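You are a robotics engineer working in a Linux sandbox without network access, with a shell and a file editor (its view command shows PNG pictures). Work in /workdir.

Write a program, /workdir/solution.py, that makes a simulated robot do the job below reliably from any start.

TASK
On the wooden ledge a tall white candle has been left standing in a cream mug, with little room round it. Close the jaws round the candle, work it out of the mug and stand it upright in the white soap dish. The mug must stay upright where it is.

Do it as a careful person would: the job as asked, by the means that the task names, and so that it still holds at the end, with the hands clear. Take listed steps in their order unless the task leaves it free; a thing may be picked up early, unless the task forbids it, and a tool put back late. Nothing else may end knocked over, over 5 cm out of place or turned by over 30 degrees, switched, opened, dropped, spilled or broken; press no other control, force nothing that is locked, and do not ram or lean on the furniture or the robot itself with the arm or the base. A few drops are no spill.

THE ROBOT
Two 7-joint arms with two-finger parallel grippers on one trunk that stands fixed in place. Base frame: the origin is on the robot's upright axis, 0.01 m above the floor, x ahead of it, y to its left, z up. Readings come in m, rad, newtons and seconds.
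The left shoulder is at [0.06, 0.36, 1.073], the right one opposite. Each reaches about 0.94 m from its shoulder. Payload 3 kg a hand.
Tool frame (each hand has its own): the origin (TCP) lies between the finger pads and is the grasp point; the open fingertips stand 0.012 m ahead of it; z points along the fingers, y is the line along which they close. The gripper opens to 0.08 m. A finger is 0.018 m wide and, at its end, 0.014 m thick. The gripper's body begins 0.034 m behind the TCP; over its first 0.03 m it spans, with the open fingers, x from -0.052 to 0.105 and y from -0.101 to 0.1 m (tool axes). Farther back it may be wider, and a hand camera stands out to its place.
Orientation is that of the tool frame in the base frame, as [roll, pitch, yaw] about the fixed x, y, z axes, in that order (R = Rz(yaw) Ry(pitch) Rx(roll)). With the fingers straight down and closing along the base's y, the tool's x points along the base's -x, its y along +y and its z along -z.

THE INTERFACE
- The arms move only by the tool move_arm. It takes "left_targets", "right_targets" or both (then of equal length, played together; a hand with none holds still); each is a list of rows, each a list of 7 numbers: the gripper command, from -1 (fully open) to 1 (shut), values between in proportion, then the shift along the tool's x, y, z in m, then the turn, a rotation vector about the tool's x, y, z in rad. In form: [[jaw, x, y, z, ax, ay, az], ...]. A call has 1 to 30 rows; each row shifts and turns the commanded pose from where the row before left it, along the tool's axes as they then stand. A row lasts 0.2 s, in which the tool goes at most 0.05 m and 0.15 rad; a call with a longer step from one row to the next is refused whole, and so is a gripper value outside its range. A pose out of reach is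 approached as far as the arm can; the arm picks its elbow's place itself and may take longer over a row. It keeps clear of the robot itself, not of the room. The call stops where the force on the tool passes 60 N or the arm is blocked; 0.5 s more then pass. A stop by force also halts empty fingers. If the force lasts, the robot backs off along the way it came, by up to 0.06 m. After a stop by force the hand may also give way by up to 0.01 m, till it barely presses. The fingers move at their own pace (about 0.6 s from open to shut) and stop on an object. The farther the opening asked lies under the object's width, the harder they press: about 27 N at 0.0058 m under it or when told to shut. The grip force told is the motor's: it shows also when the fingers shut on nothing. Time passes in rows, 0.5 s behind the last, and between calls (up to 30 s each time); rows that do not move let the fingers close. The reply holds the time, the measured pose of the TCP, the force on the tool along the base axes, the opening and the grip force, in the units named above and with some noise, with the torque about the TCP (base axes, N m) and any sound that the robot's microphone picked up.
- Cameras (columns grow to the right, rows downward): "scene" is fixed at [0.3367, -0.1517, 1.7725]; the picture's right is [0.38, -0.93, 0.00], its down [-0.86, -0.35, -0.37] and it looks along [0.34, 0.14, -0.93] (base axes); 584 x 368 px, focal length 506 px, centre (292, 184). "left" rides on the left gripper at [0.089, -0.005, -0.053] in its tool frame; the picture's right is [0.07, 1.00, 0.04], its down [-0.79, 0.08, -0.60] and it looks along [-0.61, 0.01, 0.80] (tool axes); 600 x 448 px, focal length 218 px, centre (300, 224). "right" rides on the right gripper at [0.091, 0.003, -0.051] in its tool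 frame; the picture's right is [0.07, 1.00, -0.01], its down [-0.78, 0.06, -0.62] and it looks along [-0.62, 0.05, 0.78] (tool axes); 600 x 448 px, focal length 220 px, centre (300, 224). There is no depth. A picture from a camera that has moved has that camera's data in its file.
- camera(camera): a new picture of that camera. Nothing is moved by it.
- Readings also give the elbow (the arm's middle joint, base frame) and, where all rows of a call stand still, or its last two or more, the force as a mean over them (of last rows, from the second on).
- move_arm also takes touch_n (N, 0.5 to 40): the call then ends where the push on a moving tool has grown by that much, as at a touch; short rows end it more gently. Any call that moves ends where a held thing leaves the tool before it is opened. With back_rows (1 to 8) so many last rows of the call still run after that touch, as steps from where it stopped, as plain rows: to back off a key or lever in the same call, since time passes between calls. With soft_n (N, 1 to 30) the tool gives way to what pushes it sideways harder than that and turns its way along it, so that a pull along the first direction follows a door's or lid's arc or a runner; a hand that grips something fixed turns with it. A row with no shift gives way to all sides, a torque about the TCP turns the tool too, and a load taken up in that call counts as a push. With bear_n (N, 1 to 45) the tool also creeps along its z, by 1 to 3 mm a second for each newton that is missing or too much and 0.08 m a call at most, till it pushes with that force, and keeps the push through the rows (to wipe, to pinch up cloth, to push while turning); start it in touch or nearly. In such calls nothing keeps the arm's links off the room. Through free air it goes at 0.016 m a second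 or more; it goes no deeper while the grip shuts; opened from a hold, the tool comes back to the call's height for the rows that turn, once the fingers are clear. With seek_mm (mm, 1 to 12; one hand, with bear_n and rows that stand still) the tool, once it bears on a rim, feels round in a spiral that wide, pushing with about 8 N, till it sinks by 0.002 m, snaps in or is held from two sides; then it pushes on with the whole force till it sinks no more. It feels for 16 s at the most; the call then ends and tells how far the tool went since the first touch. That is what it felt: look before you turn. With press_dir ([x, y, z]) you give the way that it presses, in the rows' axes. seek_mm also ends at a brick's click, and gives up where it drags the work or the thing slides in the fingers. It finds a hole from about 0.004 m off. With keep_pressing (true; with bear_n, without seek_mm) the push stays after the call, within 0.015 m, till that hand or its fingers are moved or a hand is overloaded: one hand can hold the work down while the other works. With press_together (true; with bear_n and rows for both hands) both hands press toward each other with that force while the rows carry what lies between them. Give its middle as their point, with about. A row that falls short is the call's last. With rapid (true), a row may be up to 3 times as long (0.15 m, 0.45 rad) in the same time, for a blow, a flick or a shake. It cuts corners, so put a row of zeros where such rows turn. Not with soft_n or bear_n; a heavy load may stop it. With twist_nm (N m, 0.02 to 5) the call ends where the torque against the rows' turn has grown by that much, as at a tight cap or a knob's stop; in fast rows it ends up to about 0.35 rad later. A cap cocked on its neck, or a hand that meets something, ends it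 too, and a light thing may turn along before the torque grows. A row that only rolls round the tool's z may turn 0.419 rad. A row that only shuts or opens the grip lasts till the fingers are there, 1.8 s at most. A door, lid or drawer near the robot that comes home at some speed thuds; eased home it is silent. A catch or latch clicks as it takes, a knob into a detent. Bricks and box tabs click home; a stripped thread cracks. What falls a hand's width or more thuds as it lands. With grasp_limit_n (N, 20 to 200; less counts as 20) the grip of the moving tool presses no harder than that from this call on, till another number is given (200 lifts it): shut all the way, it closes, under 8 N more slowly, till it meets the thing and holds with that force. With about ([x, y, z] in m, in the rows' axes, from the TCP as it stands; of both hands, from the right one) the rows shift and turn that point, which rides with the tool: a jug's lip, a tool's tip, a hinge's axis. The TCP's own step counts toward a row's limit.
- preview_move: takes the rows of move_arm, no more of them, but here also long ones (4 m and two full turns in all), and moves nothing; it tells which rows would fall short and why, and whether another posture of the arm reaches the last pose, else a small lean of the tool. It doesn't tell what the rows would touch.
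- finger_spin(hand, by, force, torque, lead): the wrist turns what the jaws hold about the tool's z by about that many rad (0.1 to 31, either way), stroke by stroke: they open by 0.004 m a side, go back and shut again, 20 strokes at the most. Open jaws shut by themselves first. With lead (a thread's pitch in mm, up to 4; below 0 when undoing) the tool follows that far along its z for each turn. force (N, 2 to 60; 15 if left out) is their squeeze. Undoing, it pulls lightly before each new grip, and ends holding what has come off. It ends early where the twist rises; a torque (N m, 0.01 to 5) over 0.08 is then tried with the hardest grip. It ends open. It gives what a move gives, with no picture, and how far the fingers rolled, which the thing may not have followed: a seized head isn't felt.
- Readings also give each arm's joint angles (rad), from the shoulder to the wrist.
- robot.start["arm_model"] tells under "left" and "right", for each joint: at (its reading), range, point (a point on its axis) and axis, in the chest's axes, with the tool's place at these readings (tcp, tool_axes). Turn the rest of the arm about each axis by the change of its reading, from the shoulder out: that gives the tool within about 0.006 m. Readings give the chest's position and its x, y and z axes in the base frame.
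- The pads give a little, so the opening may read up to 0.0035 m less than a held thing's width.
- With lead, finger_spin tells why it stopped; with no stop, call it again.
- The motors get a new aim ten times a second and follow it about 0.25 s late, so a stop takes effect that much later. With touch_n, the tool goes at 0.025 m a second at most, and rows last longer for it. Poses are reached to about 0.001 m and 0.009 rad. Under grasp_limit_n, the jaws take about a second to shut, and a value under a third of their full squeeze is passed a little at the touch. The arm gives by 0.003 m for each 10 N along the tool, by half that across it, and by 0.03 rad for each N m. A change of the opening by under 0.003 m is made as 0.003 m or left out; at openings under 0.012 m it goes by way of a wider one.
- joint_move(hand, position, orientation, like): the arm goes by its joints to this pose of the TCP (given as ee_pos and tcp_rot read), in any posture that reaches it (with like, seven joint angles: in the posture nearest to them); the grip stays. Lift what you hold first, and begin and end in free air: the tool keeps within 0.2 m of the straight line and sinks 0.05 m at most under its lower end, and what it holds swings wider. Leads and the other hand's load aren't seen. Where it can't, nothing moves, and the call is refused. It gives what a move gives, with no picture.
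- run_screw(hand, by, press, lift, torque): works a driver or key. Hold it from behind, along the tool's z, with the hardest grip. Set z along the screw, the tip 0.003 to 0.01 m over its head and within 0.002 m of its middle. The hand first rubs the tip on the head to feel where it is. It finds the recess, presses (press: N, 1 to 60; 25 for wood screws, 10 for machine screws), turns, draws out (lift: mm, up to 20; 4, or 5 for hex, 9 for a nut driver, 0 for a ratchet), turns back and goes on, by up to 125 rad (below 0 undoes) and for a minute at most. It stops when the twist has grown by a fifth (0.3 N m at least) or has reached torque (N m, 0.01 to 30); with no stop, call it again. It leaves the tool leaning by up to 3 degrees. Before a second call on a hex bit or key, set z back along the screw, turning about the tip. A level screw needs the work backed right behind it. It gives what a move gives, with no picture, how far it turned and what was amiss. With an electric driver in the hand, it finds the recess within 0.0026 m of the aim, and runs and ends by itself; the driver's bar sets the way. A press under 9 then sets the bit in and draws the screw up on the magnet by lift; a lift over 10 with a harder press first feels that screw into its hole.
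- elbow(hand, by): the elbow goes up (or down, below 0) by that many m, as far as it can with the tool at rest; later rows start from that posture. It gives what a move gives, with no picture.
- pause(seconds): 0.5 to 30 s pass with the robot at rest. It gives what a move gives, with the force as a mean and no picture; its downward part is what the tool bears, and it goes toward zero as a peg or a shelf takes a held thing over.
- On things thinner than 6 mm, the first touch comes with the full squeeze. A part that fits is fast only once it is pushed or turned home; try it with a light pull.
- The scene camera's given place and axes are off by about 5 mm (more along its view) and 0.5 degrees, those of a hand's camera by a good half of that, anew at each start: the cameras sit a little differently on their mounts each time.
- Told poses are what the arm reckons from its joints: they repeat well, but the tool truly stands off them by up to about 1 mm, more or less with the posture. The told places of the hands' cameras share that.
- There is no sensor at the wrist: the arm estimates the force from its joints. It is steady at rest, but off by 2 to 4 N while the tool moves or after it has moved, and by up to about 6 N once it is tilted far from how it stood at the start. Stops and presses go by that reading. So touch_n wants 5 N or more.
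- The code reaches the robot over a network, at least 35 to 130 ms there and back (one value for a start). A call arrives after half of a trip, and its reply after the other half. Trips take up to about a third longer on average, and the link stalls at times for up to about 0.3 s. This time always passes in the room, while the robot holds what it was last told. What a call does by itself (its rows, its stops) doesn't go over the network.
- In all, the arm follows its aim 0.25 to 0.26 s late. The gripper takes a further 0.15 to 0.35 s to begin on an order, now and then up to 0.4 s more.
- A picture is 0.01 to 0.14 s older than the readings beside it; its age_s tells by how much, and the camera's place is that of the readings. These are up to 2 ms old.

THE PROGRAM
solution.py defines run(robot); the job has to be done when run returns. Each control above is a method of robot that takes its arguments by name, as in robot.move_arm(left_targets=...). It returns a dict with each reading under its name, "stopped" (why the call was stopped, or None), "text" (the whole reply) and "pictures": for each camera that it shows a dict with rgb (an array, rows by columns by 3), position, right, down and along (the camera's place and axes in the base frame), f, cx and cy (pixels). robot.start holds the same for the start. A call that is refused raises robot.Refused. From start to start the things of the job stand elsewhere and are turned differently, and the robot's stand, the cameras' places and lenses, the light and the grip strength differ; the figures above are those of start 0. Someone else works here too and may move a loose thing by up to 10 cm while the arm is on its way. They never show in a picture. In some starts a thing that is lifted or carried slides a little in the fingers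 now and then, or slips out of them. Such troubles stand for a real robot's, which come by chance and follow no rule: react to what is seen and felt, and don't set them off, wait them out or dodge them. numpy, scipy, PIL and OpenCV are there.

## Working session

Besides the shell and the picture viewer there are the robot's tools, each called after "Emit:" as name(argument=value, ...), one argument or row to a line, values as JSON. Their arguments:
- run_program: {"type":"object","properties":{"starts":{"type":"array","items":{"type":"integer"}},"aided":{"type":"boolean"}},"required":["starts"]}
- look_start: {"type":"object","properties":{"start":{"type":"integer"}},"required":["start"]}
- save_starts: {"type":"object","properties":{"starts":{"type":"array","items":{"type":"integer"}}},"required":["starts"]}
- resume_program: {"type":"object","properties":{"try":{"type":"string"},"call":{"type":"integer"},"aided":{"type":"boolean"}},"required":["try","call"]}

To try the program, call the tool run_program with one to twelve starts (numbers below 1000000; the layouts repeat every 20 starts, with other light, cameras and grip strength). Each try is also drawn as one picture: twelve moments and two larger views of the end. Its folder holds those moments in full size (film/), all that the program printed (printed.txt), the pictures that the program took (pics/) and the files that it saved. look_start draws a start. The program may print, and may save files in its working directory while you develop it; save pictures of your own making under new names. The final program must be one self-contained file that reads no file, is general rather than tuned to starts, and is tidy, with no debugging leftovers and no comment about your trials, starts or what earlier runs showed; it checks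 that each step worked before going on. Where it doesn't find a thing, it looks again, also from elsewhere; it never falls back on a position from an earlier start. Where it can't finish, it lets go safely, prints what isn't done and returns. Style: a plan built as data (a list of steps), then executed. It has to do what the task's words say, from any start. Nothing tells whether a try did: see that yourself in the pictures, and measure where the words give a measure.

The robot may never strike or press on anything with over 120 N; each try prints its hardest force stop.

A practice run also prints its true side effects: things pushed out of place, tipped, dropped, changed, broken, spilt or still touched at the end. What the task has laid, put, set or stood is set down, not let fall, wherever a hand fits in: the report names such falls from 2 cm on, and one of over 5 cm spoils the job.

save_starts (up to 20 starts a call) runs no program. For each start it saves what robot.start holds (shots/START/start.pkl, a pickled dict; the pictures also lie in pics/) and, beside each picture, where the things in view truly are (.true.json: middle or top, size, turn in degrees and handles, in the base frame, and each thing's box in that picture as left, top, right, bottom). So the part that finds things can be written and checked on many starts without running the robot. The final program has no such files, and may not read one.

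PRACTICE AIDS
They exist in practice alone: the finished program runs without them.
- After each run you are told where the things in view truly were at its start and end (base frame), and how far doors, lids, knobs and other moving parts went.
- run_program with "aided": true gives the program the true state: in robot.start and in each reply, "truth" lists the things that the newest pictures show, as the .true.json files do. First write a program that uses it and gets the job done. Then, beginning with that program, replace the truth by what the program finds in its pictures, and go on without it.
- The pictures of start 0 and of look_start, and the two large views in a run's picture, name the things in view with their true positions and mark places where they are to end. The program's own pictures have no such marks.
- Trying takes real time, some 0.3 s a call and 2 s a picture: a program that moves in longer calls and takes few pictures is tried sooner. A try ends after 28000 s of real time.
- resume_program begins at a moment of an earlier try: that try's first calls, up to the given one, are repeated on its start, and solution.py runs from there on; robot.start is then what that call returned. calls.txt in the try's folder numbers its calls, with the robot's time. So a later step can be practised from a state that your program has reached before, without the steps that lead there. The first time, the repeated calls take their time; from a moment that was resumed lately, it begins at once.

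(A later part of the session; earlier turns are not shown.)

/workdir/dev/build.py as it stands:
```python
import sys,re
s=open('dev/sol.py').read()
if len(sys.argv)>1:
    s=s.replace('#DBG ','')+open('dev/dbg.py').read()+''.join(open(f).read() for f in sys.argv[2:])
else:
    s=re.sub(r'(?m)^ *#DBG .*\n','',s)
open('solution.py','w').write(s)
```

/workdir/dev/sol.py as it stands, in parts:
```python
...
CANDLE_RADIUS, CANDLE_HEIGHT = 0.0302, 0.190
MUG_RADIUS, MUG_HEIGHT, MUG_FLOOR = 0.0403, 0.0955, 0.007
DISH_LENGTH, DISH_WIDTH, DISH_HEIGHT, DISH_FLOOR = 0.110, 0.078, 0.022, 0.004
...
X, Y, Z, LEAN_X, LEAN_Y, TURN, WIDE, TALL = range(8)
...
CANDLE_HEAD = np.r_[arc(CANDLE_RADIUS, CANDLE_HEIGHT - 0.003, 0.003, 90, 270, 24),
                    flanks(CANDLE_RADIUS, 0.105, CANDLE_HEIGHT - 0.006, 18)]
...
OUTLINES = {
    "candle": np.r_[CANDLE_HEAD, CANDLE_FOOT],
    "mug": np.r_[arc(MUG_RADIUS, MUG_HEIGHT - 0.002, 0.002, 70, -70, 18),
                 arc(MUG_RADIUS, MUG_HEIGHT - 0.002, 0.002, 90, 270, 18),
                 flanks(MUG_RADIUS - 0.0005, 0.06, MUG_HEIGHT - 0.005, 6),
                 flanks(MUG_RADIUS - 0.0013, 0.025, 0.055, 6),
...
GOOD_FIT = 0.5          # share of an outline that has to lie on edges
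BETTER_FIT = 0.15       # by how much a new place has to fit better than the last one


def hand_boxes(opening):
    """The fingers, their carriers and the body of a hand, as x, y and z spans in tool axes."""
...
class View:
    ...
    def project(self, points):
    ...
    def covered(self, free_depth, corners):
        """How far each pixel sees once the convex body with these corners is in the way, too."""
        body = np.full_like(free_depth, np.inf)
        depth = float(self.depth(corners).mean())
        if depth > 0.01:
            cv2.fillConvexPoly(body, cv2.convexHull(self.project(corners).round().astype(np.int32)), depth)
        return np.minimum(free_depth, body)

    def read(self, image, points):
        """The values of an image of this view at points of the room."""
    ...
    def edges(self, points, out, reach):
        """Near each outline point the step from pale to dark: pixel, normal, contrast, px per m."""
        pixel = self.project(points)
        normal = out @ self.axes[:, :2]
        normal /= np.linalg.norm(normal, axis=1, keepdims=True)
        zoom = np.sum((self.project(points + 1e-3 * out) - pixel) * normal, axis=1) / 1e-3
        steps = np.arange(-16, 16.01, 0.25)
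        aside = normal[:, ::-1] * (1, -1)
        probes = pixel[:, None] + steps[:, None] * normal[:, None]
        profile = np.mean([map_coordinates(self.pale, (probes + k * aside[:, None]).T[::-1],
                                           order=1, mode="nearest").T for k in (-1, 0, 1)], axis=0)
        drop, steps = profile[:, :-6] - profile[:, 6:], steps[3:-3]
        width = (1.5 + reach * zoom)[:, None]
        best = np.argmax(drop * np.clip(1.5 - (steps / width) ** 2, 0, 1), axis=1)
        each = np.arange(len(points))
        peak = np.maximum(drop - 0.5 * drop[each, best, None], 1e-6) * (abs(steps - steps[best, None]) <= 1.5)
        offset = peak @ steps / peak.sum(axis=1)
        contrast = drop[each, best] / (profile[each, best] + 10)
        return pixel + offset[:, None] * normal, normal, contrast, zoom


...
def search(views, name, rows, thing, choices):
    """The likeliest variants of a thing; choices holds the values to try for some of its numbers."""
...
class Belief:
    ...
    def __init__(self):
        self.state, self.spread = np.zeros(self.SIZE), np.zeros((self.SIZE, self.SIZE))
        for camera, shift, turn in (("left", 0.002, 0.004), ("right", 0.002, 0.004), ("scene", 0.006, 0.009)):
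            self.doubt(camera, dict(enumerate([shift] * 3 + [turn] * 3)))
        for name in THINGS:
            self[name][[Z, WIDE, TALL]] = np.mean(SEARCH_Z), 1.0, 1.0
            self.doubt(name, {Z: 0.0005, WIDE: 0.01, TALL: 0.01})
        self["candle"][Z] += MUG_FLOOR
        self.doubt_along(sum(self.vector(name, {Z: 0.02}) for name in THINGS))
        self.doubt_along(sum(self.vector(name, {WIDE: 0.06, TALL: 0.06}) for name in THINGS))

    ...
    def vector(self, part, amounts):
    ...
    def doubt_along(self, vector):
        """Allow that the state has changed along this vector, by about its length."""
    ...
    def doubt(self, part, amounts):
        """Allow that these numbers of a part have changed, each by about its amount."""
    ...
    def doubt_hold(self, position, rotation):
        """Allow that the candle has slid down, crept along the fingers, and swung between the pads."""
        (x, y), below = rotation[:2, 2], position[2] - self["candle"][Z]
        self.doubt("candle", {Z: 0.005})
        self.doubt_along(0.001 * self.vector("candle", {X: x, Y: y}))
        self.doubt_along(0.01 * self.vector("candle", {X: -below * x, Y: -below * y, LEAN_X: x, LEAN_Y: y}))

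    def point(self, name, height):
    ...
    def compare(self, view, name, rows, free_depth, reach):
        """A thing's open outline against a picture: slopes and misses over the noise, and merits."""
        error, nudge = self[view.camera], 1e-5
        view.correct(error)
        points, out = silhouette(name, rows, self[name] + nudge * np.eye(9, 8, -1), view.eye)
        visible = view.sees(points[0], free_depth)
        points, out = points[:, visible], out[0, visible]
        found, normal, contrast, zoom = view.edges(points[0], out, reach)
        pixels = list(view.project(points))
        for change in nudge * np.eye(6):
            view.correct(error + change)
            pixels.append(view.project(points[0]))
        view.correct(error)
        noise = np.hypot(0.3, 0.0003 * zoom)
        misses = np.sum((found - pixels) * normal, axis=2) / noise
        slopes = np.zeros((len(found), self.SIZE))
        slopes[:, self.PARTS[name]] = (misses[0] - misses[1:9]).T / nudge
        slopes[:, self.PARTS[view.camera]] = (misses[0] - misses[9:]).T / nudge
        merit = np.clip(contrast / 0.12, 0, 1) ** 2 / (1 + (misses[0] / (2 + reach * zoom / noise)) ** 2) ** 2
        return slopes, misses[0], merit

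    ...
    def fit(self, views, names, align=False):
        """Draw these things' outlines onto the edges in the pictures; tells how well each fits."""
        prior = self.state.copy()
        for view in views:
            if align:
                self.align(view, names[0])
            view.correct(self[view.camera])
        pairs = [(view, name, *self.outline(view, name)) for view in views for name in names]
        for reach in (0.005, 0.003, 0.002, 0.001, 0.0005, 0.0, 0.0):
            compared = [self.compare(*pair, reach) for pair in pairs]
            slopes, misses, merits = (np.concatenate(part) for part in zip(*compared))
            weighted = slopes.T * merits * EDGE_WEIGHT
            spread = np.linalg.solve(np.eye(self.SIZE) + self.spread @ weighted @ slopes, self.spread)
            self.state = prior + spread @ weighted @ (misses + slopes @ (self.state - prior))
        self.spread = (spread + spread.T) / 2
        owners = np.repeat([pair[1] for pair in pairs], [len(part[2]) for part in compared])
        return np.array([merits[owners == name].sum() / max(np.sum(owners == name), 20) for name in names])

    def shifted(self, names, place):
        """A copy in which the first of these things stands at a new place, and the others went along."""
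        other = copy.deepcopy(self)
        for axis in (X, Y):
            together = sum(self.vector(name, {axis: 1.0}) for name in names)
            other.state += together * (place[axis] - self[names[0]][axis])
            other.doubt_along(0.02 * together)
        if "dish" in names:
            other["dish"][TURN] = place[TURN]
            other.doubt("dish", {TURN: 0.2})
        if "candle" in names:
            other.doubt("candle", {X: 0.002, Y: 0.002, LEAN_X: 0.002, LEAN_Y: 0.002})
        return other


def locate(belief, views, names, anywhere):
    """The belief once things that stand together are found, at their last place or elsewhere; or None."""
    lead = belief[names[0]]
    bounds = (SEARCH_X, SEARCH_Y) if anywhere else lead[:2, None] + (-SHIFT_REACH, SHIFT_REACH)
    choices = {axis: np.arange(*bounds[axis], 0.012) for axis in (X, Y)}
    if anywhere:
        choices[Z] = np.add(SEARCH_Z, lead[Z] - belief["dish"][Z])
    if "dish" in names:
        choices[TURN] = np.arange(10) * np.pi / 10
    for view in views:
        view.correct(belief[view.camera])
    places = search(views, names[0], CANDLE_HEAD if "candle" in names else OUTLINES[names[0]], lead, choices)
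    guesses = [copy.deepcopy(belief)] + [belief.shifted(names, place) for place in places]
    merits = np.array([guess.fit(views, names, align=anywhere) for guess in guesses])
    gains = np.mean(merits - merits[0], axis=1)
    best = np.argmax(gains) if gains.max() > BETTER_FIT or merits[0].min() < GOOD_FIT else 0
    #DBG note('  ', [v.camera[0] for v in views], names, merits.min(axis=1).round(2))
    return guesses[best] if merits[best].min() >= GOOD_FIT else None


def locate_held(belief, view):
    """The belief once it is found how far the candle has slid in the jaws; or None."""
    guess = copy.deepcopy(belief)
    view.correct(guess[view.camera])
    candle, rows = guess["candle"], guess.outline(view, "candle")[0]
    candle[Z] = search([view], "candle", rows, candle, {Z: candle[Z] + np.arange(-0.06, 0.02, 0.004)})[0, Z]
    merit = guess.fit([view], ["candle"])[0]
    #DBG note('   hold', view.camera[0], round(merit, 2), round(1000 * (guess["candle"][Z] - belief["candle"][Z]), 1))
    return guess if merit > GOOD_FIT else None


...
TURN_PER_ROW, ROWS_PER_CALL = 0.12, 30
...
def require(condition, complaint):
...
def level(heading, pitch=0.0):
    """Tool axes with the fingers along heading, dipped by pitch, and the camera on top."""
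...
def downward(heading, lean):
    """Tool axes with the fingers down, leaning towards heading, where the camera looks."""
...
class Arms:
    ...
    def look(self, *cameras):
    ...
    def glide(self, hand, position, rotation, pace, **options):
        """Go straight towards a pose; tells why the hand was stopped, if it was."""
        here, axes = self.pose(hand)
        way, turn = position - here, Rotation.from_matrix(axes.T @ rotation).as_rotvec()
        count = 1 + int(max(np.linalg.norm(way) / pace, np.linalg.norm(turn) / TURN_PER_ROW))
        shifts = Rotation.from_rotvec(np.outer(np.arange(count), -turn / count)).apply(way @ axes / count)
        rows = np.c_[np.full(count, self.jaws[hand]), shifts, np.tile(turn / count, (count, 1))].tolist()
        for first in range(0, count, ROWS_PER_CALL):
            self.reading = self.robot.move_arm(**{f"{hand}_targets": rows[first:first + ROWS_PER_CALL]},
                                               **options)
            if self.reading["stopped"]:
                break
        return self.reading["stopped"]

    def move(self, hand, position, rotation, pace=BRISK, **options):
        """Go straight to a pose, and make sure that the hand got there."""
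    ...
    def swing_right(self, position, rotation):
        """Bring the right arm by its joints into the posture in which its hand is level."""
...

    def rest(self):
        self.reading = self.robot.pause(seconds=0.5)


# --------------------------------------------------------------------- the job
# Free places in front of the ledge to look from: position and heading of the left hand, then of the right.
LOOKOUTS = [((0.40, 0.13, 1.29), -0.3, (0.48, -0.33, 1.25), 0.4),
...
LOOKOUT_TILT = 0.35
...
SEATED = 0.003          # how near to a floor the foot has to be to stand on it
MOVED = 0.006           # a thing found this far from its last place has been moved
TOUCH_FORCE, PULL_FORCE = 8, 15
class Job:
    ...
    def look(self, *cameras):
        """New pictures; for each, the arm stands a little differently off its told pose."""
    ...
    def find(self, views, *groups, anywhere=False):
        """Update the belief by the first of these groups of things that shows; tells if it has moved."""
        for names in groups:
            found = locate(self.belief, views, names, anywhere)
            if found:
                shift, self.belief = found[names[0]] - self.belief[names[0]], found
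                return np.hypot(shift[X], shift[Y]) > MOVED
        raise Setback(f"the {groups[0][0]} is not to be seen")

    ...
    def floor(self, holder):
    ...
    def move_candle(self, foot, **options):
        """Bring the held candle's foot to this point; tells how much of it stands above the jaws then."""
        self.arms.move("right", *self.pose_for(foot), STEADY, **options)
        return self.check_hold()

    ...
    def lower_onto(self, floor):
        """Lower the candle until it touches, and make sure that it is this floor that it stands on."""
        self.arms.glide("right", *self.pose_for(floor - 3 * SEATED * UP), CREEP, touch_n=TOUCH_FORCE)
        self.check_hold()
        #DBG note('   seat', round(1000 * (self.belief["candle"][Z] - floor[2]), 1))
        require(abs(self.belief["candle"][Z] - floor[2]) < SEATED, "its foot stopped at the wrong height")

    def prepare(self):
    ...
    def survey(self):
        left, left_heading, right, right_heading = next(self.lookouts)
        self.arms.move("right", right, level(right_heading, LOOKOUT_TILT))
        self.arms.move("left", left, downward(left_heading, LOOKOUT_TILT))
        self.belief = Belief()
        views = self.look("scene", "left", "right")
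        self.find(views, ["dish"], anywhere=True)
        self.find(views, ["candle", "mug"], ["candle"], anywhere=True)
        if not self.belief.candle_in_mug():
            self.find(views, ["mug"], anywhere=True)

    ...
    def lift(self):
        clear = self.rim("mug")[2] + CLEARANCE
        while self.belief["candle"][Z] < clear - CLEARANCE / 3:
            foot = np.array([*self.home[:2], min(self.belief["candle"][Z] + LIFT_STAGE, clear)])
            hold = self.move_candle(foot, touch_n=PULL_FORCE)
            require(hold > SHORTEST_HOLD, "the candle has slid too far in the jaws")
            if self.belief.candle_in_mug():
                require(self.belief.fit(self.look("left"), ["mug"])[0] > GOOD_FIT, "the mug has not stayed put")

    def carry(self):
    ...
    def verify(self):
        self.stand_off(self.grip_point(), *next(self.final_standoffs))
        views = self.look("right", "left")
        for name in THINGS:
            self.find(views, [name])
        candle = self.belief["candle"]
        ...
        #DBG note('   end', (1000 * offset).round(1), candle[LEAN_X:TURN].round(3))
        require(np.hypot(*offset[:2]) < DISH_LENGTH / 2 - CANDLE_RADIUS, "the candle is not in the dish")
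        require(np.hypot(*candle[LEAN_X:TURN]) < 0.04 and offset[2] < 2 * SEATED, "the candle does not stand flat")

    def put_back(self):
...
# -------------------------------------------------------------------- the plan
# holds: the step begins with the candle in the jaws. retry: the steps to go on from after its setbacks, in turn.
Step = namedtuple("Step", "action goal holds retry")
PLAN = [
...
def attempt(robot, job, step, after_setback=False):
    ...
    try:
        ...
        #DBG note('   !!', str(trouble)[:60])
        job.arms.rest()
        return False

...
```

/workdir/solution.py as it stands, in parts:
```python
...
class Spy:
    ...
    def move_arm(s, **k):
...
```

```bash
cd /workdir && grep -n -A40 "== lift" runs/010_start107/log.txt | grep -v "^\d*.   \['" | sed -E 's/ec\[[^]]*\] ed\[[^]]*\]//; s/ s\[[^]]*\]t0//' | cut -c1-220 | grep -v "\['r'\]" | head -90
```

```text
34:== lift
35- 33.8 right [0.7215, -0.0199, 1.1544] F [1.5, -1.4, -3.6] w 0.0547 t[0.725, -0.016, 1.089]t0 m[0.723, 0.002, 0.984]t0  
36-   hold r 0.84 -15.3
37-   !! the candle has slid too far in the jaws
38- 35.0 right [0.7215, -0.02, 1.154] F [1.5, -1.7, -3.4] w 0.0547 t[0.725, -0.017, 1.089]t0 m[0.723, 0.002, 0.984]t0  
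39-== reach
40-   hold r 0.83 0.3
41- 40.0 right [0.7218, -0.0197, 1.0999] F [2.4, -4.3, -0.1] w 0.0544 t[0.726, -0.016, 1.035]t0 m[0.723, 0.002, 0.984]t0 stopped in row 21 (right hand): the force on the tool changed by as much as was  
42-   hold r 0.89 -0.1
43-   seat 0.2
44- 41.8 right [0.7218, -0.0197, 1.0999] F [2.3, -4.3, 0.6] w 0.0799 t[0.726, -0.016, 1.035]t0 m[0.723, 0.002, 0.984]t0  
45- 43.4 right [0.6554, -0.0815, 1.0997] F [3.0, -3.7, -0.1] w 0.0799 t[0.726, -0.016, 1.035]t0 m[0.723, 0.002, 0.984]t0  
46- 44.8 right [0.6166, -0.12, 1.1751] F [2.2, -3.4, -0.5] w 0.0799 t[0.726, -0.016, 1.035]t0 m[0.723, 0.002, 0.984]t0  
48- 46.3 right [0.6488, -0.089, 1.1255] F [2.2, -3.8, 0.3] w 0.0799 t[0.726, -0.016, 1.035]t0 m[0.723, 0.002, 0.984]t0  
50- 47.5 right [0.6773, -0.0612, 1.0854] F [0.3, -2.9, 1.1] w 0.0799 t[0.726, -0.016, 1.035]t0 m[0.723, 0.002, 0.984]t0  
52- 50.8 right [0.7215, -0.0205, 1.0848] F [2.8, -1.9, 0.0] w 0.0799 t[0.726, -0.016, 1.035]t0 m[0.723, 0.002, 0.984]t0  
54-== grip
55- 52.6 right [0.7211, -0.0201, 1.0849] F [3.3, -1.8, 0.2] w 0.0544 t[0.726, -0.016, 1.035]t0 m[0.723, 0.002, 0.984]t0  
56:== lift
57- 56.0 right [0.7206, -0.0201, 1.1558] F [2.3, -3.1, -1.7] w 0.0544 t[0.725, -0.015, 1.06]t1 m[0.723, 0.002, 0.984]t0  
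58-   hold r 0.71 -46.3
59-   !! the candle has slid too far in the jaws
60- 57.3 right [0.7206, -0.0201, 1.1553] F [2.6, -3.2, -1.9] w 0.0544 t[0.725, -0.015, 1.059]t1 m[0.723, 0.002, 0.984]t0  
61-== reach
62-   hold r 0.73 0.0
63- 60.4 right [0.7209, -0.02, 1.1309] F [2.6, -3.9, 0.3] w 0.0544 t[0.725, -0.016, 1.035]t1 m[0.723, 0.002, 0.984]t0 stopped in row 12 (right hand): the force on the tool changed by as much as was  
64-   hold r 0.75 0.5
65-   seat 0.2
66- 62.1 right [0.7209, -0.0199, 1.1309] F [2.5, -3.9, 0.4] w 0.0799 t[0.724, -0.015, 1.035]t0 m[0.723, 0.002, 0.984]t0  
67- 63.8 right [0.655, -0.0819, 1.1305] F [0.7, -1.9, 1.9] w 0.0799 t[0.724, -0.015, 1.035]t0 m[0.723, 0.002, 0.984]t0  
68- 65.2 right [0.6153, -0.1201, 1.1762] F [2.4, -1.7, 0.3] w 0.0799 t[0.724, -0.015, 1.035]t0 m[0.723, 0.002, 0.984]t0  
70- 66.6 right [0.6477, -0.0877, 1.1253] F [0.8, -1.1, 0.6] w 0.0799 t[0.724, -0.015, 1.035]t0 m[0.723, 0.002, 0.984]t0  
72- 67.8 right [0.6754, -0.062, 1.0856] F [2.5, -2.5, -0.3] w 0.0799 t[0.724, -0.015, 1.035]t0 m[0.723, 0.002, 0.984]t0  
74- 71.1 right [0.7202, -0.0192, 1.0838] F [2.6, -4.4, 0.0] w 0.0799 t[0.724, -0.015, 1.035]t0 m[0.723, 0.002, 0.984]t0  
76-== grip
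77- 73.0 right [0.7201, -0.0191, 1.0839] F [2.6, -4.4, 0.0] w 0.0544 t[0.724, -0.016, 1.035]t0 m[0.723, 0.002, 0.984]t0  
78:== lift
79- 75.8 right [0.7195, -0.0188, 1.1437] F [2.7, -2.9, -1.8] w 0.0277 t[0.721, -0.016, 1.035]t0 m[0.723, 0.002, 0.984]t0 stopped in row 4 (right hand): the held thing left the tool; the commanded pose  
80-   !! stopped in row 4 (right hand): the held thing left the tool;
81- 77.0 right [0.7196, -0.0188, 1.1437] F [2.9, -4.2, -0.9] w 0.0 t[0.721, -0.016, 1.035]t0 m[0.723, 0.002, 0.984]t0  
82-== survey
83- 78.8 right [0.7196, -0.0188, 1.1437] F [2.8, -4.0, -0.9] w 0.0799 t[0.721, -0.016, 1.035]t0 m[0.723, 0.002, 0.984]t0  
84- 80.4 right [0.654, -0.0797, 1.1428] F [4.0, -2.3, 1.9] w 0.0799 t[0.721, -0.016, 1.035]t0 m[0.723, 0.002, 0.984]t0  
85- 83.8 right [0.4806, -0.4309, 1.2191] F [0.7, -0.5, -0.4] w 0.0799 t[0.721, -0.016, 1.035]t0 m[0.723, 0.002, 0.984]t0  
86- 85.2 left [0.3998, 0.0196, 1.2495] F [-1.0, -2.0, 0.0] w 0.0799 t[0.721, -0.016, 1.035]t0 m[0.723, 0.002, 0.984]t0  
87-   ['s', 'l', 'r'] ['dish'] [0.09 0.9  0.44 0.38]
88-   ['s', 'l', 'r'] ['candle', 'mug'] [0.01 0.72 0.18 0.23]
89-== inspect
90- 88.5 right [0.5344, -0.385, 1.188] F [1.4, -3.3, -1.4] w 0.0799 t[0.721, -0.016, 1.035]t0 m[0.723, 0.002, 0.984]t0  
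92- 90.5 right [0.6011, -0.3639, 1.0793] F [0.7, -3.1, -0.8] w 0.0799 t[0.721, -0.016, 1.035]t0 m[0.723, 0.002, 0.984]t0  
94- 92.1 right [0.5457, -0.3822, 1.168] F [1.4, -3.1, -2.2] w 0.0799 t[0.721, -0.016, 1.035]t0 m[0.723, 0.002, 0.984]t0  
96-== reach
97- 95.6 right [0.6118, -0.1212, 1.175] F [1.9, -2.2, -1.3] w 0.0799 t[0.721, -0.016, 1.035]t0 m[0.723, 0.002, 0.984]t0  
99- 97.0 right [0.6452, -0.0887, 1.125] F [1.6, -4.4, 1.9] w 0.0799 t[0.721, -0.016, 1.035]t0 m[0.723, 0.002, 0.984]t0  
101- 99.0 right [0.6724, -0.0607, 1.0864] F [3.1, -3.0, 0.4] w 0.0799 t[0.721, -0.016, 1.035]t0 m[0.723, 0.002, 0.984]t0  
103- 102.3 right [0.7182, -0.0193, 1.085] F [2.2, -3.5, 1.0] w 0.0799 t[0.721, -0.016, 1.035]t0 m[0.723, 0.002, 0.984]t0  
105-== grip
106- 104.1 right [0.7181, -0.0195, 1.085] F [2.2, -3.4, 0.3] w 0.0544 t[0.722, -0.016, 1.035]t0 m[0.723, 0.002, 0.984]t0  
107:== lift
108- 107.5 right [0.7191, -0.0201, 1.155] F [2.8, -2.6, -1.9] w 0.0544 t[0.722, -0.017, 1.105]t0 m[0.723, 0.002, 0.984]t0  
109-   hold r 0.83 0.2
110- 110.3 right [0.7178, -0.0187, 1.1991] F [2.6, -2.6, -2.7] w 0.0544 t[0.721, -0.016, 1.149]t0 m[0.723, 0.002, 0.984]t0  
111-   hold r 0.9 -0.3
112-== carry
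113- 114.2 right [0.6941, -0.3303, 1.1988] F [1.0, -2.9, -4.0] w 0.0544 t[0.698, -0.329, 1.145]t0 m[0.723, 0.002, 0.984]t0  
114-   hold r 0.98 -3.1
115- 116.4 left [0.41, 0.0209, 1.1832] F [1.7, -3.6, -3.5] w 0.0544 t[0.698, -0.329, 1.146]t0 m[0.723, 0.002, 0.984]t0  
116-   hold r 0.98 0.0
117-   ['l'] ['dish'] [0.79 0.8  0.59 0.29]
118-== set_down
119- 120.2 right [0.6926, -0.3298, 1.1475] F [1.7, -3.9, -3.3] w 0.0544 t[0.697, -0.329, 1.094]t0 m[0.723, 0.002, 0.984]t0  
120-   hold r 0.98 -0.0
121-   ['l'] ['dish'] [0.76 0.77 0.59 0.  ]
122- 122.6 right [0.6926, -0.3307, 1.1119] F [2.7, -3.1, -2.9] w 0.0544 t[0.697, -0.329, 1.059]t0 m[0.723, 0.002, 0.984]t0  
123-   hold r 0.9 -0.2
124- 125.7 right [0.6934, -0.3306, 1.0853] F [-0.1, -1.7, -0.4] w 0.0544 t[0.698, -0.329, 1.032]t0 m[0.723, 0.002, 0.984]t0 stopped in row 12 (right hand): the force on the tool changed by as much as was  
125-   hold r 0.95 0.5
126-   seat -0.8
127-== release
128- 127.5 right [0.6925, -0.3299, 1.0855] F [1.0, -2.9, 0.8] w 0.0799 t[0.697, -0.329, 1.032]t0 m[0.723, 0.002, 0.984]t0  
129- 129.1 right [0.6077, -0.3587, 1.0849] F [1.0, -2.0, -1.1] w 0.0799 t[0.697, -0.329, 1.032]t0 m[0.723, 0.002, 0.984]t0  
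130-== verify
131- 131.1 right [0.5387, -0.3834, 1.135] F [1.7, -1.7, -2.1] w 0.0799 t[0.697, -0.329, 1.032]t0 m[0.723, 0.002, 0.984]t0  
132-   ['r', 'l'] ['candle'] [0.79 0.79 0.36 0.35]
133-   ['r', 'l'] ['mug'] [0.74 0.74 0.14 0.23]
134-   ['r', 'l'] ['dish'] [0.81 0.81 0.7  0.56]
135-   end [ 0.6 -0.1 -0.5] [0.    0.002]
136-grep: warning: stray \ before d
```

```bash
cd /workdir && python3 - <<'E'
s=open('dev/sol.py').read()
def rep(a,b):
    global s
    assert s.count(a)==1,a
    s=s.replace(a,b)
rep('''        self.arms.move("right", right, level(right_heading, LOOKOUT_TILT))
        self.arms.move("left", left, downward(left_heading''','''        self.arms.move("right", right, level(right_heading, LOOKOUT_TILT))
        self.arms.swing_right(right, level(right_heading, LOOKOUT_TILT))
        self.arms.move("left", left, downward(left_heading''')
rep('''            other.doubt("candle", {X: 0.002, Y: 0.002, LEAN_X: 0.002, LEAN_Y: 0.002})
''','''            other.doubt("candle", {X: 0.002, Y: 0.002, LEAN_X: 0.002, LEAN_Y: 0.002})
        if names == ["candle"]:
            other.doubt("candle", {Z: MUG_FLOOR})
''')
rep('''    def rest(self):
''','''    def read_anew(self):
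''')
rep('job.arms.rest()','job.arms.read_anew()')
open('dev/sol.py','w').write(s)
E
python3 dev/build.py; awk 'length>104{print FILENAME": "FNR": "length}' solution.py; python3 -m pyflakes solution.py 2>&1 | head; python3 dev/build.py dbg dev/faults.py
```

```text
solution.py: 163: 107
solution.py: 190: 110
solution.py: 242: 110
solution.py: 295: 108
solution.py: 338: 110
solution.py: 365: 107
solution.py: 368: 105
solution.py: 385: 106
solution.py: 395: 109
solution.py: 408: 108
solution.py: 474: 106
solution.py: 475: 105
solution.py: 505: 107
solution.py: 549: 105
solution.py: 565: 107
solution.py: 604: 106
solution.py: 619: 106
solution.py: 666: 112
solution.py: 701: 105
solution.py: 702: 115
solution.py: 710: 105
solution.py: 724: 106
solution.py: 728: 113
python3.13: No module named pyflakes
```

Emit:
run_program(
  starts=[106,113],
  aided=true,
)

```text
start 106: the program ran to its end; ended at 115 s after 102 calls; force stops 0; side effects: none; picture: runs/011_start106/film.png
truly, at the start (base frame, m): tall pillar candle middle [0.722, -0.035, 1.029], turned 13.0 degrees; soap dish middle [0.663, -0.396, 0.932], turned -89.0 degrees; mug middle [0.717, -0.016, 0.971], turned 103.0 degrees; toilet roll middle [0.697, 0.183, 1.147], turned -74.0 degrees; toilet roll middle [0.717, 0.198, 1.056], turned -24.0 degrees; air freshener can middle [0.783, 0.069, 1.062], turned -2.0 degrees; toilet roll middle [0.714, 0.21, 0.966], turned -64.0 degrees
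truly, at the end (base frame, m): tall pillar candle middle [0.663, -0.395, 1.026], turned -15.0 degrees; soap dish middle [0.663, -0.396, 0.932], turned -89.0 degrees; mug middle [0.717, -0.016, 0.971], turned 103.0 degrees; beige face flannel middle [0.668, -0.59, 0.923], its own corners [[0.746, -0.692, 0.923], [0.77, -0.516, 0.923], [0.594, -0.491, 0.923], [0.57, -0.666, 0.923]], 100% lying open; toilet roll middle [0.697, 0.183, 1.147], turned -74.0 degrees; air freshener can middle [0.783, 0.069, 1.062], turned -2.0 degrees
Could not see that candle and mug stand upright: the candle is not in the dish.
Could not see that candle and mug stand upright: the candle is not in the dish.
The candle stands upright in the soap dish.

start 113: the program ran to its end; ended at 89 s after 75 calls; force stops 0; side effects: none; picture: runs/011_start113/film.png
truly, at the start (base frame, m): tall pillar candle middle [0.708, -0.13, 1.031], turned -13.0 degrees; soap dish middle [0.709, -0.382, 0.936], turned -174.0 degrees; mug middle [0.712, -0.112, 0.974], turned 77.0 degrees; toilet roll middle [0.699, 0.107, 1.162], turned -21.0 degrees; toilet roll middle [0.7, 0.133, 1.067], turned 29.0 degrees; air freshener can middle [0.781, 0.002, 1.066], turned 91.0 degrees; toilet roll middle [0.687, 0.138, 0.972], turned -11.0 degrees; beige face flannel middle [0.681, -0.623, 0.928], its own corners [[0.76, -0.724, 0.928], [0.782, -0.548, 0.928], [0.606, -0.525, 0.928], [0.584, -0.7, 0.928]], 100% lying open
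truly, at the end (base frame, m): tall pillar candle middle [0.709, -0.381, 1.028], turned -34.0 degrees; soap dish middle [0.709, -0.382, 0.936], turned -174.0 degrees; mug middle [0.713, -0.112, 0.974], turned 77.0 degrees; beige face flannel middle [0.681, -0.623, 0.928], its own corners [[0.76, -0.724, 0.928], [0.782, -0.548, 0.928], [0.606, -0.525, 0.928], [0.584, -0.7, 0.928]], 100% lying open; toilet roll middle [0.699, 0.107, 1.162], turned -21.0 degrees; toilet roll middle [0.7, 0.133, 1.067], turned 29.0 degrees; toilet roll middle [0.687, 0.138, 0.972], turned -11.0 degrees; air freshener can middle [0.781, 0.002, 1.066], turned 91.0 degrees
Could not work the candle out of the mug: the candle has slipped out of the jaws.
The candle stands upright in the soap dish.
```

```bash
cd /workdir && python3 - <<'E'
s=open('dev/sol.py').read()
def rep(a,b):
    global s
    assert s.count(a)==1,a
    s=s.replace(a,b)
rep('''            cv2.fillConvexPoly(body, cv2.convexHull(self.project(corners).round().astype(np.int32)), depth)
''','''            hull = cv2.convexHull(self.project(corners).round().astype(np.int32))
            cv2.fillConvexPoly(body, hull, depth)
''')
rep('''        peak = np.maximum(drop - 0.5 * drop[each, best, None], 1e-6) * (abs(steps - steps[best, None]) <= 1.5)
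''','''        close = abs(steps - steps[best, None]) <= 1.5
        peak = np.maximum(drop - 0.5 * drop[each, best, None], 1e-6) * close
''')
rep('''        for camera, shift, turn in (("left", 0.002, 0.004), ("right", 0.002, 0.004), ("scene", 0.006, 0.009)):
''','''        for camera, (shift, turn) in MOUNT_ERRORS.items():
''')
rep('''BETTER_FIT = 0.15       # by how much a new place has to fit better than the last one
''','''BETTER_FIT = 0.15       # by how much a new place has to fit better than the last one
# About how far each camera sits shifted and turned from where it is told to be.
MOUNT_ERRORS = {"left": (0.002, 0.004), "right": (0.002, 0.004), "scene": (0.006, 0.009)}
''')
rep('''        self.doubt_along(0.01 * self.vector("candle", {X: -below * x, Y: -below * y, LEAN_X: x, LEAN_Y: y}))
''','''        swing = self.vector("candle", {X: -below * x, Y: -below * y, LEAN_X: x, LEAN_Y: y})
        self.doubt_along(0.01 * swing)
''')
rep('''        merit = np.clip(contrast / 0.12, 0, 1) ** 2 / (1 + (misses[0] / (2 + reach * zoom / noise)) ** 2) ** 2
''','''        leeway = 2 + reach * zoom / noise
        merit = np.clip(contrast / 0.12, 0, 1) ** 2 / (1 + (misses[0] / leeway) ** 2) ** 2
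''')
rep('''        return np.array([merits[owners == name].sum() / max(np.sum(owners == name), 20) for name in names])
''','''        return np.array([merits[owners == name].sum() / max(np.sum(owners == name), 20)
                         for name in names])
''')
rep('''"""A copy in which the first of these things stands at a new place, and the others went along."""''',
    '''"""A copy with the first of these things at a new place, and the others gone along."""''')
rep('''"""The belief once things that stand together are found, at their last place or elsewhere; or None."""''',
    '''"""The belief once a group of things is found, at its last place or elsewhere; or None."""''')
rep('''    places = search(views, names[0], CANDLE_HEAD if "candle" in names else OUTLINES[names[0]], lead, choices)
''','''    rows = CANDLE_HEAD if "candle" in names else OUTLINES[names[0]]
    places = search(views, names[0], rows, lead, choices)
''')
rep('''    candle[Z] = search([view], "candle", rows, candle, {Z: candle[Z] + np.arange(-0.06, 0.02, 0.004)})[0, Z]
''','''    heights = candle[Z] + np.arange(-0.06, 0.02, 0.004)
    candle[Z] = search([view], "candle", rows, candle, {Z: heights})[0, Z]
''')
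rep('''        shifts = Rotation.from_rotvec(np.outer(np.arange(count), -turn / count)).apply(way @ axes / count)
        rows = np.c_[np.full(count, self.jaws[hand]), shifts, np.tile(turn / count, (count, 1))].tolist()
        for first in range(0, count, ROWS_PER_CALL):
            self.reading = self.robot.move_arm(**{f"{hand}_targets": rows[first:first + ROWS_PER_CALL]},
                                               **options)
''','''        turns = np.tile(turn / count, (count, 1))
        shifts = Rotation.from_rotvec(-np.arange(count)[:, None] * turns).apply(way @ axes / count)
        rows = np.c_[np.full(count, self.jaws[hand]), shifts, turns].tolist()
        for first in range(0, count, ROWS_PER_CALL):
            targets = {f"{hand}_targets": rows[first:first + ROWS_PER_CALL]}
            self.reading = self.robot.move_arm(**targets, **options)
''')
rep('''# Free places in front of the ledge to look from: position and heading of the left hand, then of the right.''',
    '''# Free places before the ledge to look from: the left hand's position and heading, then the right's.''')
rep('''"""Update the belief by the first of these groups of things that shows; tells if it has moved."""''',
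    '''"""Update the belief by the first of these groups that shows; tells if it has moved."""''')
rep('''"""Bring the held candle's foot to this point; tells how much of it stands above the jaws then."""''',
    '''"""Bring the held candle's foot to this point; tells how much stands above the jaws then."""''')
rep('''        require(abs(self.belief["candle"][Z] - floor[2]) < SEATED, "its foot stopped at the wrong height")
''','''        gap = self.belief["candle"][Z] - floor[2]
        require(abs(gap) < SEATED, "its foot stopped at the wrong height")
''')
rep('''                require(self.belief.fit(self.look("left"), ["mug"])[0] > GOOD_FIT, "the mug has not stayed put")
''','''                merit = self.belief.fit(self.look("left"), ["mug"])[0]
                require(merit > GOOD_FIT, "the mug does not show where it stood")
''')
rep('''        require(np.hypot(*offset[:2]) < DISH_LENGTH / 2 - CANDLE_RADIUS, "the candle is not in the dish")
        require(np.hypot(*candle[LEAN_X:TURN]) < 0.04 and offset[2] < 2 * SEATED, "the candle does not stand flat")
''','''        aside, lean = np.hypot(*offset[:2]), np.hypot(*candle[LEAN_X:TURN])
        require(aside < DISH_LENGTH / 2 - CANDLE_RADIUS, "the candle is not in the dish")
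        require(lean < UPRIGHT and offset[2] < 2 * SEATED, "the candle does not stand flat")
''')
rep('''MOVED = 0.006  ''','''UPRIGHT = 0.04          # greatest lean of a candle that stands flat
MOVED = 0.006  ''')
rep('''# holds: the step begins with the candle in the jaws. retry: the steps to go on from after its setbacks, in turn.
''','''# holds: whether the step begins with the candle in the jaws.
# retry: the steps to go on from after its setbacks, taken in turn.
''')
open('dev/sol.py','w').write(s)
E
python3 dev/build.py; awk 'length>104{print FNR": "length}' solution.py; python3 - <<'E'
import ast,re,collections
s=open('solution.py').read();t=ast.parse(s)
names=set()
for n in ast.walk(t):
    if isinstance(n,(ast.FunctionDef,ast.ClassDef)):names.add(n.name)
    if isinstance(n,ast.Name) and isinstance(n.ctx,ast.Store):names.add(n.id)
    if isinstance(n,ast.alias):names.add(n.asname or n.name)
print([n for n in names if len(re.findall(r'\b'+n+r'\b',s))<2])
E
grep -n -i "dbg\|truth\|open(\|pickle\|start" solution.py
```

```text
576: 107
724: 105
738: 106
['run', '__getitem__']
463:        self.robot, self.reading = robot, robot.start
```

Emit:
run_program(
  starts=[200,201,202,203,204,205,206,207,208,209],
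)

```text
start 200: the program ran to its end; ended at 49 s after 46 calls; force stops 0; side effects: none; picture: runs/012_start200/film.png
truly, at the start (base frame, m): tall pillar candle middle [0.664, -0.021, 1.018], turned -20.0 degrees; soap dish middle [0.658, -0.146, 0.931], turned 122.0 degrees; mug middle [0.67, -0.005, 0.966], turned 70.0 degrees; toilet roll middle [0.634, 0.207, 1.146], turned -67.0 degrees; toilet roll middle [0.653, 0.223, 1.056], turned -17.0 degrees; air freshener can middle [0.738, 0.104, 1.063], turned 74.0 degrees; toilet roll middle [0.648, 0.235, 0.965], turned -57.0 degrees; white hand towel middle [0.582, 0.455, 1.307], its own corners [[0.513, 0.453, 1.146], [0.532, 0.444, 0.977], [0.605, 0.546, 1.295], [0.585, 0.451, 1.685]], 10% lying open; beige face flannel middle [0.639, -0.642, 0.923], its own corners [[0.719, -0.743, 0.923], [0.74, -0.567, 0.923], [0.564, -0.545, 0.923], [0.543, -0.721, 0.923]], 100% lying open
truly, at the end (base frame, m): tall pillar candle middle [0.657, -0.145, 1.015], turned -35.0 degrees; soap dish middle [0.657, -0.145, 0.931], turned 122.0 degrees; mug middle [0.67, -0.005, 0.966], turned 70.0 degrees; toilet roll middle [0.634, 0.207, 1.146], turned -67.0 degrees; toilet roll middle [0.653, 0.223, 1.056], turned -17.0 degrees; toilet roll middle [0.648, 0.235, 0.965], turned -57.0 degrees; air freshener can middle [0.738, 0.104, 1.063], turned 74.0 degrees; white hand towel middle [0.582, 0.455, 1.307], its own corners [[0.513, 0.453, 1.146], [0.532, 0.444, 0.977], [0.605, 0.546, 1.295], [0.585, 0.451, 1.685]], 10% lying open
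The candle stands upright in the soap dish.

start 201: the program ran to its end; ended at 52 s after 46 calls; force stops 0; side effects: none; picture: runs/012_start201/film.png
truly, at the start (base frame, m): tall pillar candle middle [0.708, 0.073, 1.039], turned -3.0 degrees; soap dish middle [0.705, -0.298, 0.946], turned 26.0 degrees; mug middle [0.709, 0.091, 0.983], turned 87.0 degrees; toilet roll middle [0.658, 0.223, 1.174], turned -57.0 degrees; toilet roll middle [0.674, 0.244, 1.079], turned -7.0 degrees; toilet roll middle [0.666, 0.255, 0.983], turned -47.0 degrees; air freshener can middle [0.778, 0.242, 1.07], turned 62.0 degrees; beige face flannel middle [0.732, -0.505, 0.938], its own corners [[0.82, -0.599, 0.938], [0.826, -0.422, 0.938], [0.649, -0.414, 0.938], [0.642, -0.591, 0.938]], 100% lying open
truly, at the end (base frame, m): tall pillar candle middle [0.706, -0.298, 1.036], turned -28.0 degrees; soap dish middle [0.705, -0.298, 0.946], turned 26.0 degrees; mug middle [0.709, 0.091, 0.983], turned 87.0 degrees; toilet roll middle [0.658, 0.223, 1.174], turned -57.0 degrees; beige face flannel middle [0.732, -0.505, 0.938], its own corners [[0.82, -0.599, 0.938], [0.826, -0.422, 0.938], [0.649, -0.414, 0.938], [0.642, -0.591, 0.938]], 100% lying open; toilet roll middle [0.674, 0.244, 1.079], turned -7.0 degrees; toilet roll middle [0.666, 0.255, 0.983], turned -47.0 degrees; air freshener can middle [0.778, 0.242, 1.07], turned 62.0 degrees
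The candle stands upright in the soap dish.

start 202: the program ran to its end; ended at 52 s after 46 calls; force stops 0; side effects: none; picture: runs/012_start202/film.png
truly, at the start (base frame, m): tall pillar candle middle [0.762, 0.065, 1.023], turned 9.0 degrees; soap dish middle [0.735, -0.162, 0.933], turned 79.0 degrees; mug middle [0.759, 0.082, 0.969], turned 99.0 degrees; toilet roll middle [0.669, 0.274, 1.161], turned -96.0 degrees; toilet roll middle [0.695, 0.279, 1.065], turned -46.0 degrees; air freshener can middle [0.802, 0.187, 1.061], turned 43.0 degrees; toilet roll middle [0.697, 0.293, 0.969], turned -86.0 degrees
truly, at the end (base frame, m): tall pillar candle middle [0.736, -0.162, 1.021], turned -13.0 degrees; soap dish middle [0.736, -0.162, 0.933], turned 79.0 degrees; mug middle [0.759, 0.083, 0.969], turned 99.0 degrees; toilet roll middle [0.669, 0.274, 1.161], turned -96.0 degrees; toilet roll middle [0.695, 0.279, 1.065], turned -46.0 degrees; beige face flannel middle [0.757, -0.513, 0.924], its own corners [[0.844, -0.607, 0.925], [0.851, -0.43, 0.925], [0.674, -0.422, 0.925], [0.666, -0.598, 0.925]], 100% lying open; toilet roll middle [0.697, 0.293, 0.969], turned -86.0 degrees; air freshener can middle [0.802, 0.187, 1.061], turned 43.0 degrees
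The candle stands upright in the soap dish.

start 203: the program ran to its end; ended at 55 s after 46 calls; force stops 0; side effects: none; picture: runs/012_start203/film.png
truly, at the start (base frame, m): tall pillar candle middle [0.713, -0.113, 1.038], turned -23.0 degrees; soap dish middle [0.68, -0.412, 0.946], turned 72.0 degrees; mug middle [0.72, -0.097, 0.983], turned 67.0 degrees; toilet roll middle [0.702, 0.099, 1.175], turned -70.0 degrees; toilet roll middle [0.722, 0.116, 1.079], turned -20.0 degrees; air freshener can middle [0.777, 0.006, 1.07], turned 110.0 degrees; toilet roll middle [0.717, 0.129, 0.983], turned -60.0 degrees
truly, at the end (base frame, m): tall pillar candle middle [0.68, -0.412, 1.035], turned -45.0 degrees; soap dish middle [0.681, -0.41, 0.946], turned 72.0 degrees; mug middle [0.72, -0.097, 0.983], turned 67.0 degrees; beige face flannel middle [0.687, -0.59, 0.937], its own corners [[0.766, -0.692, 0.938], [0.789, -0.517, 0.938], [0.613, -0.492, 0.938], [0.59, -0.667, 0.938]], 100% lying open; toilet roll middle [0.702, 0.099, 1.175], turned -70.0 degrees; toilet roll middle [0.722, 0.116, 1.079], turned -20.0 degrees; air freshener can middle [0.777, 0.006, 1.07], turned 110.0 degrees; toilet roll middle [0.717, 0.129, 0.983], turned -60.0 degrees
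The candle stands upright in the soap dish.

start 204: the program ran to its end; ended at 55 s after 46 calls; force stops 0; side effects: none; picture: runs/012_start204/film.png
truly, at the start (base frame, m): tall pillar candle middle [0.764, -0.027, 1.032], turned -11.0 degrees; soap dish middle [0.796, -0.326, 0.938], turned -156.0 degrees; mug middle [0.767, -0.009, 0.976], turned 79.0 degrees; toilet roll middle [0.694, 0.182, 1.159], turned -99.0 degrees; toilet roll middle [0.719, 0.187, 1.066], turned -49.0 degrees; air freshener can middle [0.811, 0.115, 1.066], turned 92.0 degrees; beige face flannel middle [0.77, -0.537, 0.93], its own corners [[0.857, -0.632, 0.93], [0.865, -0.455, 0.93], [0.687, -0.446, 0.93], [0.68, -0.623, 0.93]], 100% lying open; toilet roll middle [0.721, 0.2, 0.973], turned -89.0 degrees
truly, at the end (base frame, m): tall pillar candle middle [0.796, -0.326, 1.028], turned -33.0 degrees; soap dish middle [0.796, -0.326, 0.938], turned -156.0 degrees; mug middle [0.767, -0.008, 0.976], turned 79.0 degrees; beige face flannel middle [0.77, -0.537, 0.93], its own corners [[0.857, -0.632, 0.93], [0.865, -0.455, 0.93], [0.687, -0.446, 0.93], [0.68, -0.623, 0.93]], 100% lying open; toilet roll middle [0.694, 0.182, 1.159], turned -99.0 degrees; toilet roll middle [0.719, 0.187, 1.066], turned -49.0 degrees; toilet roll middle [0.721, 0.2, 0.973], turned -89.0 degrees; air freshener can middle [0.811, 0.115, 1.066], turned 92.0 degrees
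The candle stands upright in the soap dish.

start 205: the program ran to its end; ended at 48 s after 46 calls; force stops 0; side effects: none; picture: runs/012_start205/film.png
truly, at the start (base frame, m): tall pillar candle middle [0.709, 0.094, 1.031], turned -8.0 degrees; soap dish middle [0.712, -0.065, 0.946], turned -75.0 degrees; mug middle [0.711, 0.111, 0.98], turned 82.0 degrees; toilet roll middle [0.614, 0.323, 1.17], turned -118.0 degrees; toilet roll middle [0.639, 0.319, 1.076], turned -68.0 degrees; toilet roll middle [0.646, 0.331, 0.982], turned -108.0 degrees; air freshener can middle [0.757, 0.228, 1.078], turned 25.0 degrees; white hand towel middle [0.564, 0.577, 1.322], its own corners [[0.495, 0.568, 1.161], [0.515, 0.561, 0.992], [0.578, 0.67, 1.31], [0.568, 0.573, 1.7]], 10% lying open; beige face flannel middle [0.721, -0.51, 0.938], its own corners [[0.81, -0.603, 0.938], [0.814, -0.426, 0.938], [0.637, -0.42, 0.938], [0.633, -0.597, 0.938]], 100% lying open
truly, at the end (base frame, m): tall pillar candle middle [0.712, -0.064, 1.028], turned -19.0 degrees; soap dish middle [0.712, -0.064, 0.946], turned -75.0 degrees; mug middle [0.711, 0.111, 0.98], turned 82.0 degrees; toilet roll middle [0.614, 0.323, 1.17], turned -118.0 degrees; toilet roll middle [0.639, 0.319, 1.076], turned -68.0 degrees; toilet roll middle [0.646, 0.331, 0.982], turned -108.0 degrees; air freshener can middle [0.757, 0.228, 1.078], turned 25.0 degrees; beige face flannel middle [0.721, -0.51, 0.938], its own corners [[0.81, -0.603, 0.938], [0.814, -0.426, 0.938], [0.637, -0.42, 0.938], [0.633, -0.597, 0.938]], 100% lying open
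The candle stands upright in the soap dish.

start 206: the program ran to its end; ended at 54 s after 46 calls; force stops 0; side effects: none; picture: runs/012_start206/film.png
truly, at the start (base frame, m): tall pillar candle middle [0.722, -0.035, 1.029], turned 13.0 degrees; soap dish middle [0.663, -0.396, 0.932], turned -89.0 degrees; mug middle [0.717, -0.016, 0.971], turned 103.0 degrees; toilet roll middle [0.697, 0.183, 1.147], turned -74.0 degrees; toilet roll middle [0.717, 0.198, 1.056], turned -24.0 degrees; air freshener can middle [0.783, 0.069, 1.062], turned -2.0 degrees; toilet roll middle [0.714, 0.21, 0.966], turned -64.0 degrees; beige face flannel middle [0.668, -0.59, 0.923], its own corners [[0.746, -0.692, 0.923], [0.77, -0.516, 0.923], [0.594, -0.491, 0.923], [0.57, -0.666, 0.923]], 100% lying open
truly, at the end (base frame, m): tall pillar candle middle [0.664, -0.397, 1.026], turned -14.0 degrees; soap dish middle [0.663, -0.396, 0.932], turned -89.0 degrees; mug middle [0.716, -0.015, 0.971], turned 103.0 degrees; beige face flannel middle [0.668, -0.59, 0.923], its own corners [[0.746, -0.692, 0.923], [0.77, -0.516, 0.923], [0.594, -0.491, 0.923], [0.57, -0.666, 0.923]], 100% lying open; toilet roll middle [0.697, 0.183, 1.147], turned -74.0 degrees; air freshener can middle [0.783, 0.069, 1.062], turned -2.0 degrees; toilet roll middle [0.717, 0.198, 1.056], turned -24.0 degrees; toilet roll middle [0.714, 0.21, 0.966], turned -64.0 degrees
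The candle stands upright in the soap dish.

start 207: the program ran to its end; ended at 54 s after 46 calls; force stops 0; side effects: none; picture: runs/012_start207/film.png
truly, at the start (base frame, m): tall pillar candle middle [0.725, -0.015, 1.035], turned 6.0 degrees; soap dish middle [0.697, -0.328, 0.949], turned 87.0 degrees; mug middle [0.723, 0.002, 0.984], turned 96.0 degrees; toilet roll middle [0.702, 0.199, 1.166], turned -113.0 degrees; toilet roll middle [0.728, 0.197, 1.075], turned -63.0 degrees; air freshener can middle [0.786, 0.088, 1.079], turned 17.0 degrees; beige face flannel middle [0.689, -0.601, 0.942], its own corners [[0.768, -0.702, 0.942], [0.789, -0.526, 0.942], [0.613, -0.504, 0.942], [0.592, -0.68, 0.942]], 100% lying open; toilet roll middle [0.733, 0.209, 0.984], turned -103.0 degrees
truly, at the end (base frame, m): tall pillar candle middle [0.697, -0.328, 1.032], turned -19.0 degrees; soap dish middle [0.698, -0.328, 0.949], turned 87.0 degrees; mug middle [0.723, 0.002, 0.984], turned 96.0 degrees; beige face flannel middle [0.689, -0.601, 0.942], its own corners [[0.768, -0.702, 0.942], [0.789, -0.526, 0.942], [0.613, -0.504, 0.942], [0.592, -0.68, 0.942]], 100% lying open; toilet roll middle [0.702, 0.199, 1.166], turned -113.0 degrees; toilet roll middle [0.728, 0.197, 1.075], turned -63.0 degrees; air freshener can middle [0.786, 0.088, 1.079], turned 17.0 degrees; toilet roll middle [0.733, 0.209, 0.984], turned -103.0 degrees
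The candle stands upright in the soap dish.

start 208: the program ran to its end; ended at 53 s after 46 calls; force stops 0; side effects: none; picture: runs/012_start208/film.png
truly, at the start (base frame, m): tall pillar candle middle [0.757, -0.027, 1.036], turned 13.0 degrees; soap dish middle [0.687, -0.234, 0.948], turned 60.0 degrees; mug middle [0.753, -0.01, 0.984], turned 103.0 degrees; toilet roll middle [0.7, 0.232, 1.172], turned -126.0 degrees; toilet roll middle [0.725, 0.225, 1.078], turned -76.0 degrees; air freshener can middle [0.81, 0.107, 1.082], turned 66.0 degrees; toilet roll middle [0.733, 0.236, 0.985], turned -116.0 degrees; white hand towel middle [0.678, 0.488, 1.325], its own corners [[0.609, 0.489, 1.163], [0.627, 0.479, 0.994], [0.706, 0.578, 1.312], [0.682, 0.484, 1.702]], 10% lying open; beige face flannel middle [0.678, -0.611, 0.941], its own corners [[0.753, -0.715, 0.941], [0.783, -0.541, 0.941], [0.608, -0.51, 0.941], [0.578, -0.684, 0.941]], 100% lying open
truly, at the end (base frame, m): tall pillar candle middle [0.688, -0.235, 1.033], turned -1.0 degrees; soap dish middle [0.688, -0.234, 0.948], turned 60.0 degrees; mug middle [0.753, -0.01, 0.984], turned 103.0 degrees; toilet roll middle [0.7, 0.232, 1.172], turned -126.0 degrees; toilet roll middle [0.725, 0.225, 1.078], turned -76.0 degrees; beige face flannel middle [0.678, -0.611, 0.941], its own corners [[0.753, -0.715, 0.941], [0.783, -0.541, 0.941], [0.608, -0.51, 0.941], [0.578, -0.684, 0.941]], 100% lying open; toilet roll middle [0.733, 0.236, 0.985], turned -116.0 degrees; air freshener can middle [0.81, 0.107, 1.082], turned 66.0 degrees
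The candle stands upright in the soap dish.

start 209: the program ran to its end; ended at 50 s after 46 calls; force stops 0; side effects: none; picture: runs/012_start209/film.png
truly, at the start (base frame, m): tall pillar candle middle [0.652, -0.034, 1.04], turned -18.0 degrees; soap dish middle [0.665, -0.273, 0.943], turned -163.0 degrees; mug middle [0.658, -0.016, 0.982], turned 72.0 degrees; toilet roll middle [0.635, 0.207, 1.17], turned -65.0 degrees; air freshener can middle [0.716, 0.115, 1.076], turned 90.0 degrees; toilet roll middle [0.654, 0.225, 1.075], turned -15.0 degrees; toilet roll middle [0.649, 0.237, 0.979], turned -55.0 degrees; beige face flannel middle [0.669, -0.556, 0.935], its own corners [[0.756, -0.651, 0.935], [0.765, -0.474, 0.935], [0.587, -0.464, 0.935], [0.579, -0.641, 0.935]], 100% lying open
truly, at the end (base frame, m): tall pillar candle middle [0.666, -0.272, 1.037], turned -38.0 degrees; soap dish middle [0.665, -0.273, 0.943], turned -163.0 degrees; mug middle [0.658, -0.016, 0.982], turned 72.0 degrees; toilet roll middle [0.635, 0.207, 1.17], turned -65.0 degrees; toilet roll middle [0.654, 0.225, 1.075], turned -15.0 degrees; air freshener can middle [0.716, 0.115, 1.076], turned 90.0 degrees; beige face flannel middle [0.669, -0.556, 0.935], its own corners [[0.756, -0.651, 0.935], [0.765, -0.474, 0.935], [0.587, -0.464, 0.935], [0.579, -0.641, 0.935]], 100% lying open; toilet roll middle [0.649, 0.237, 0.979], turned -55.0 degrees
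The candle stands upright in the soap dish.
```

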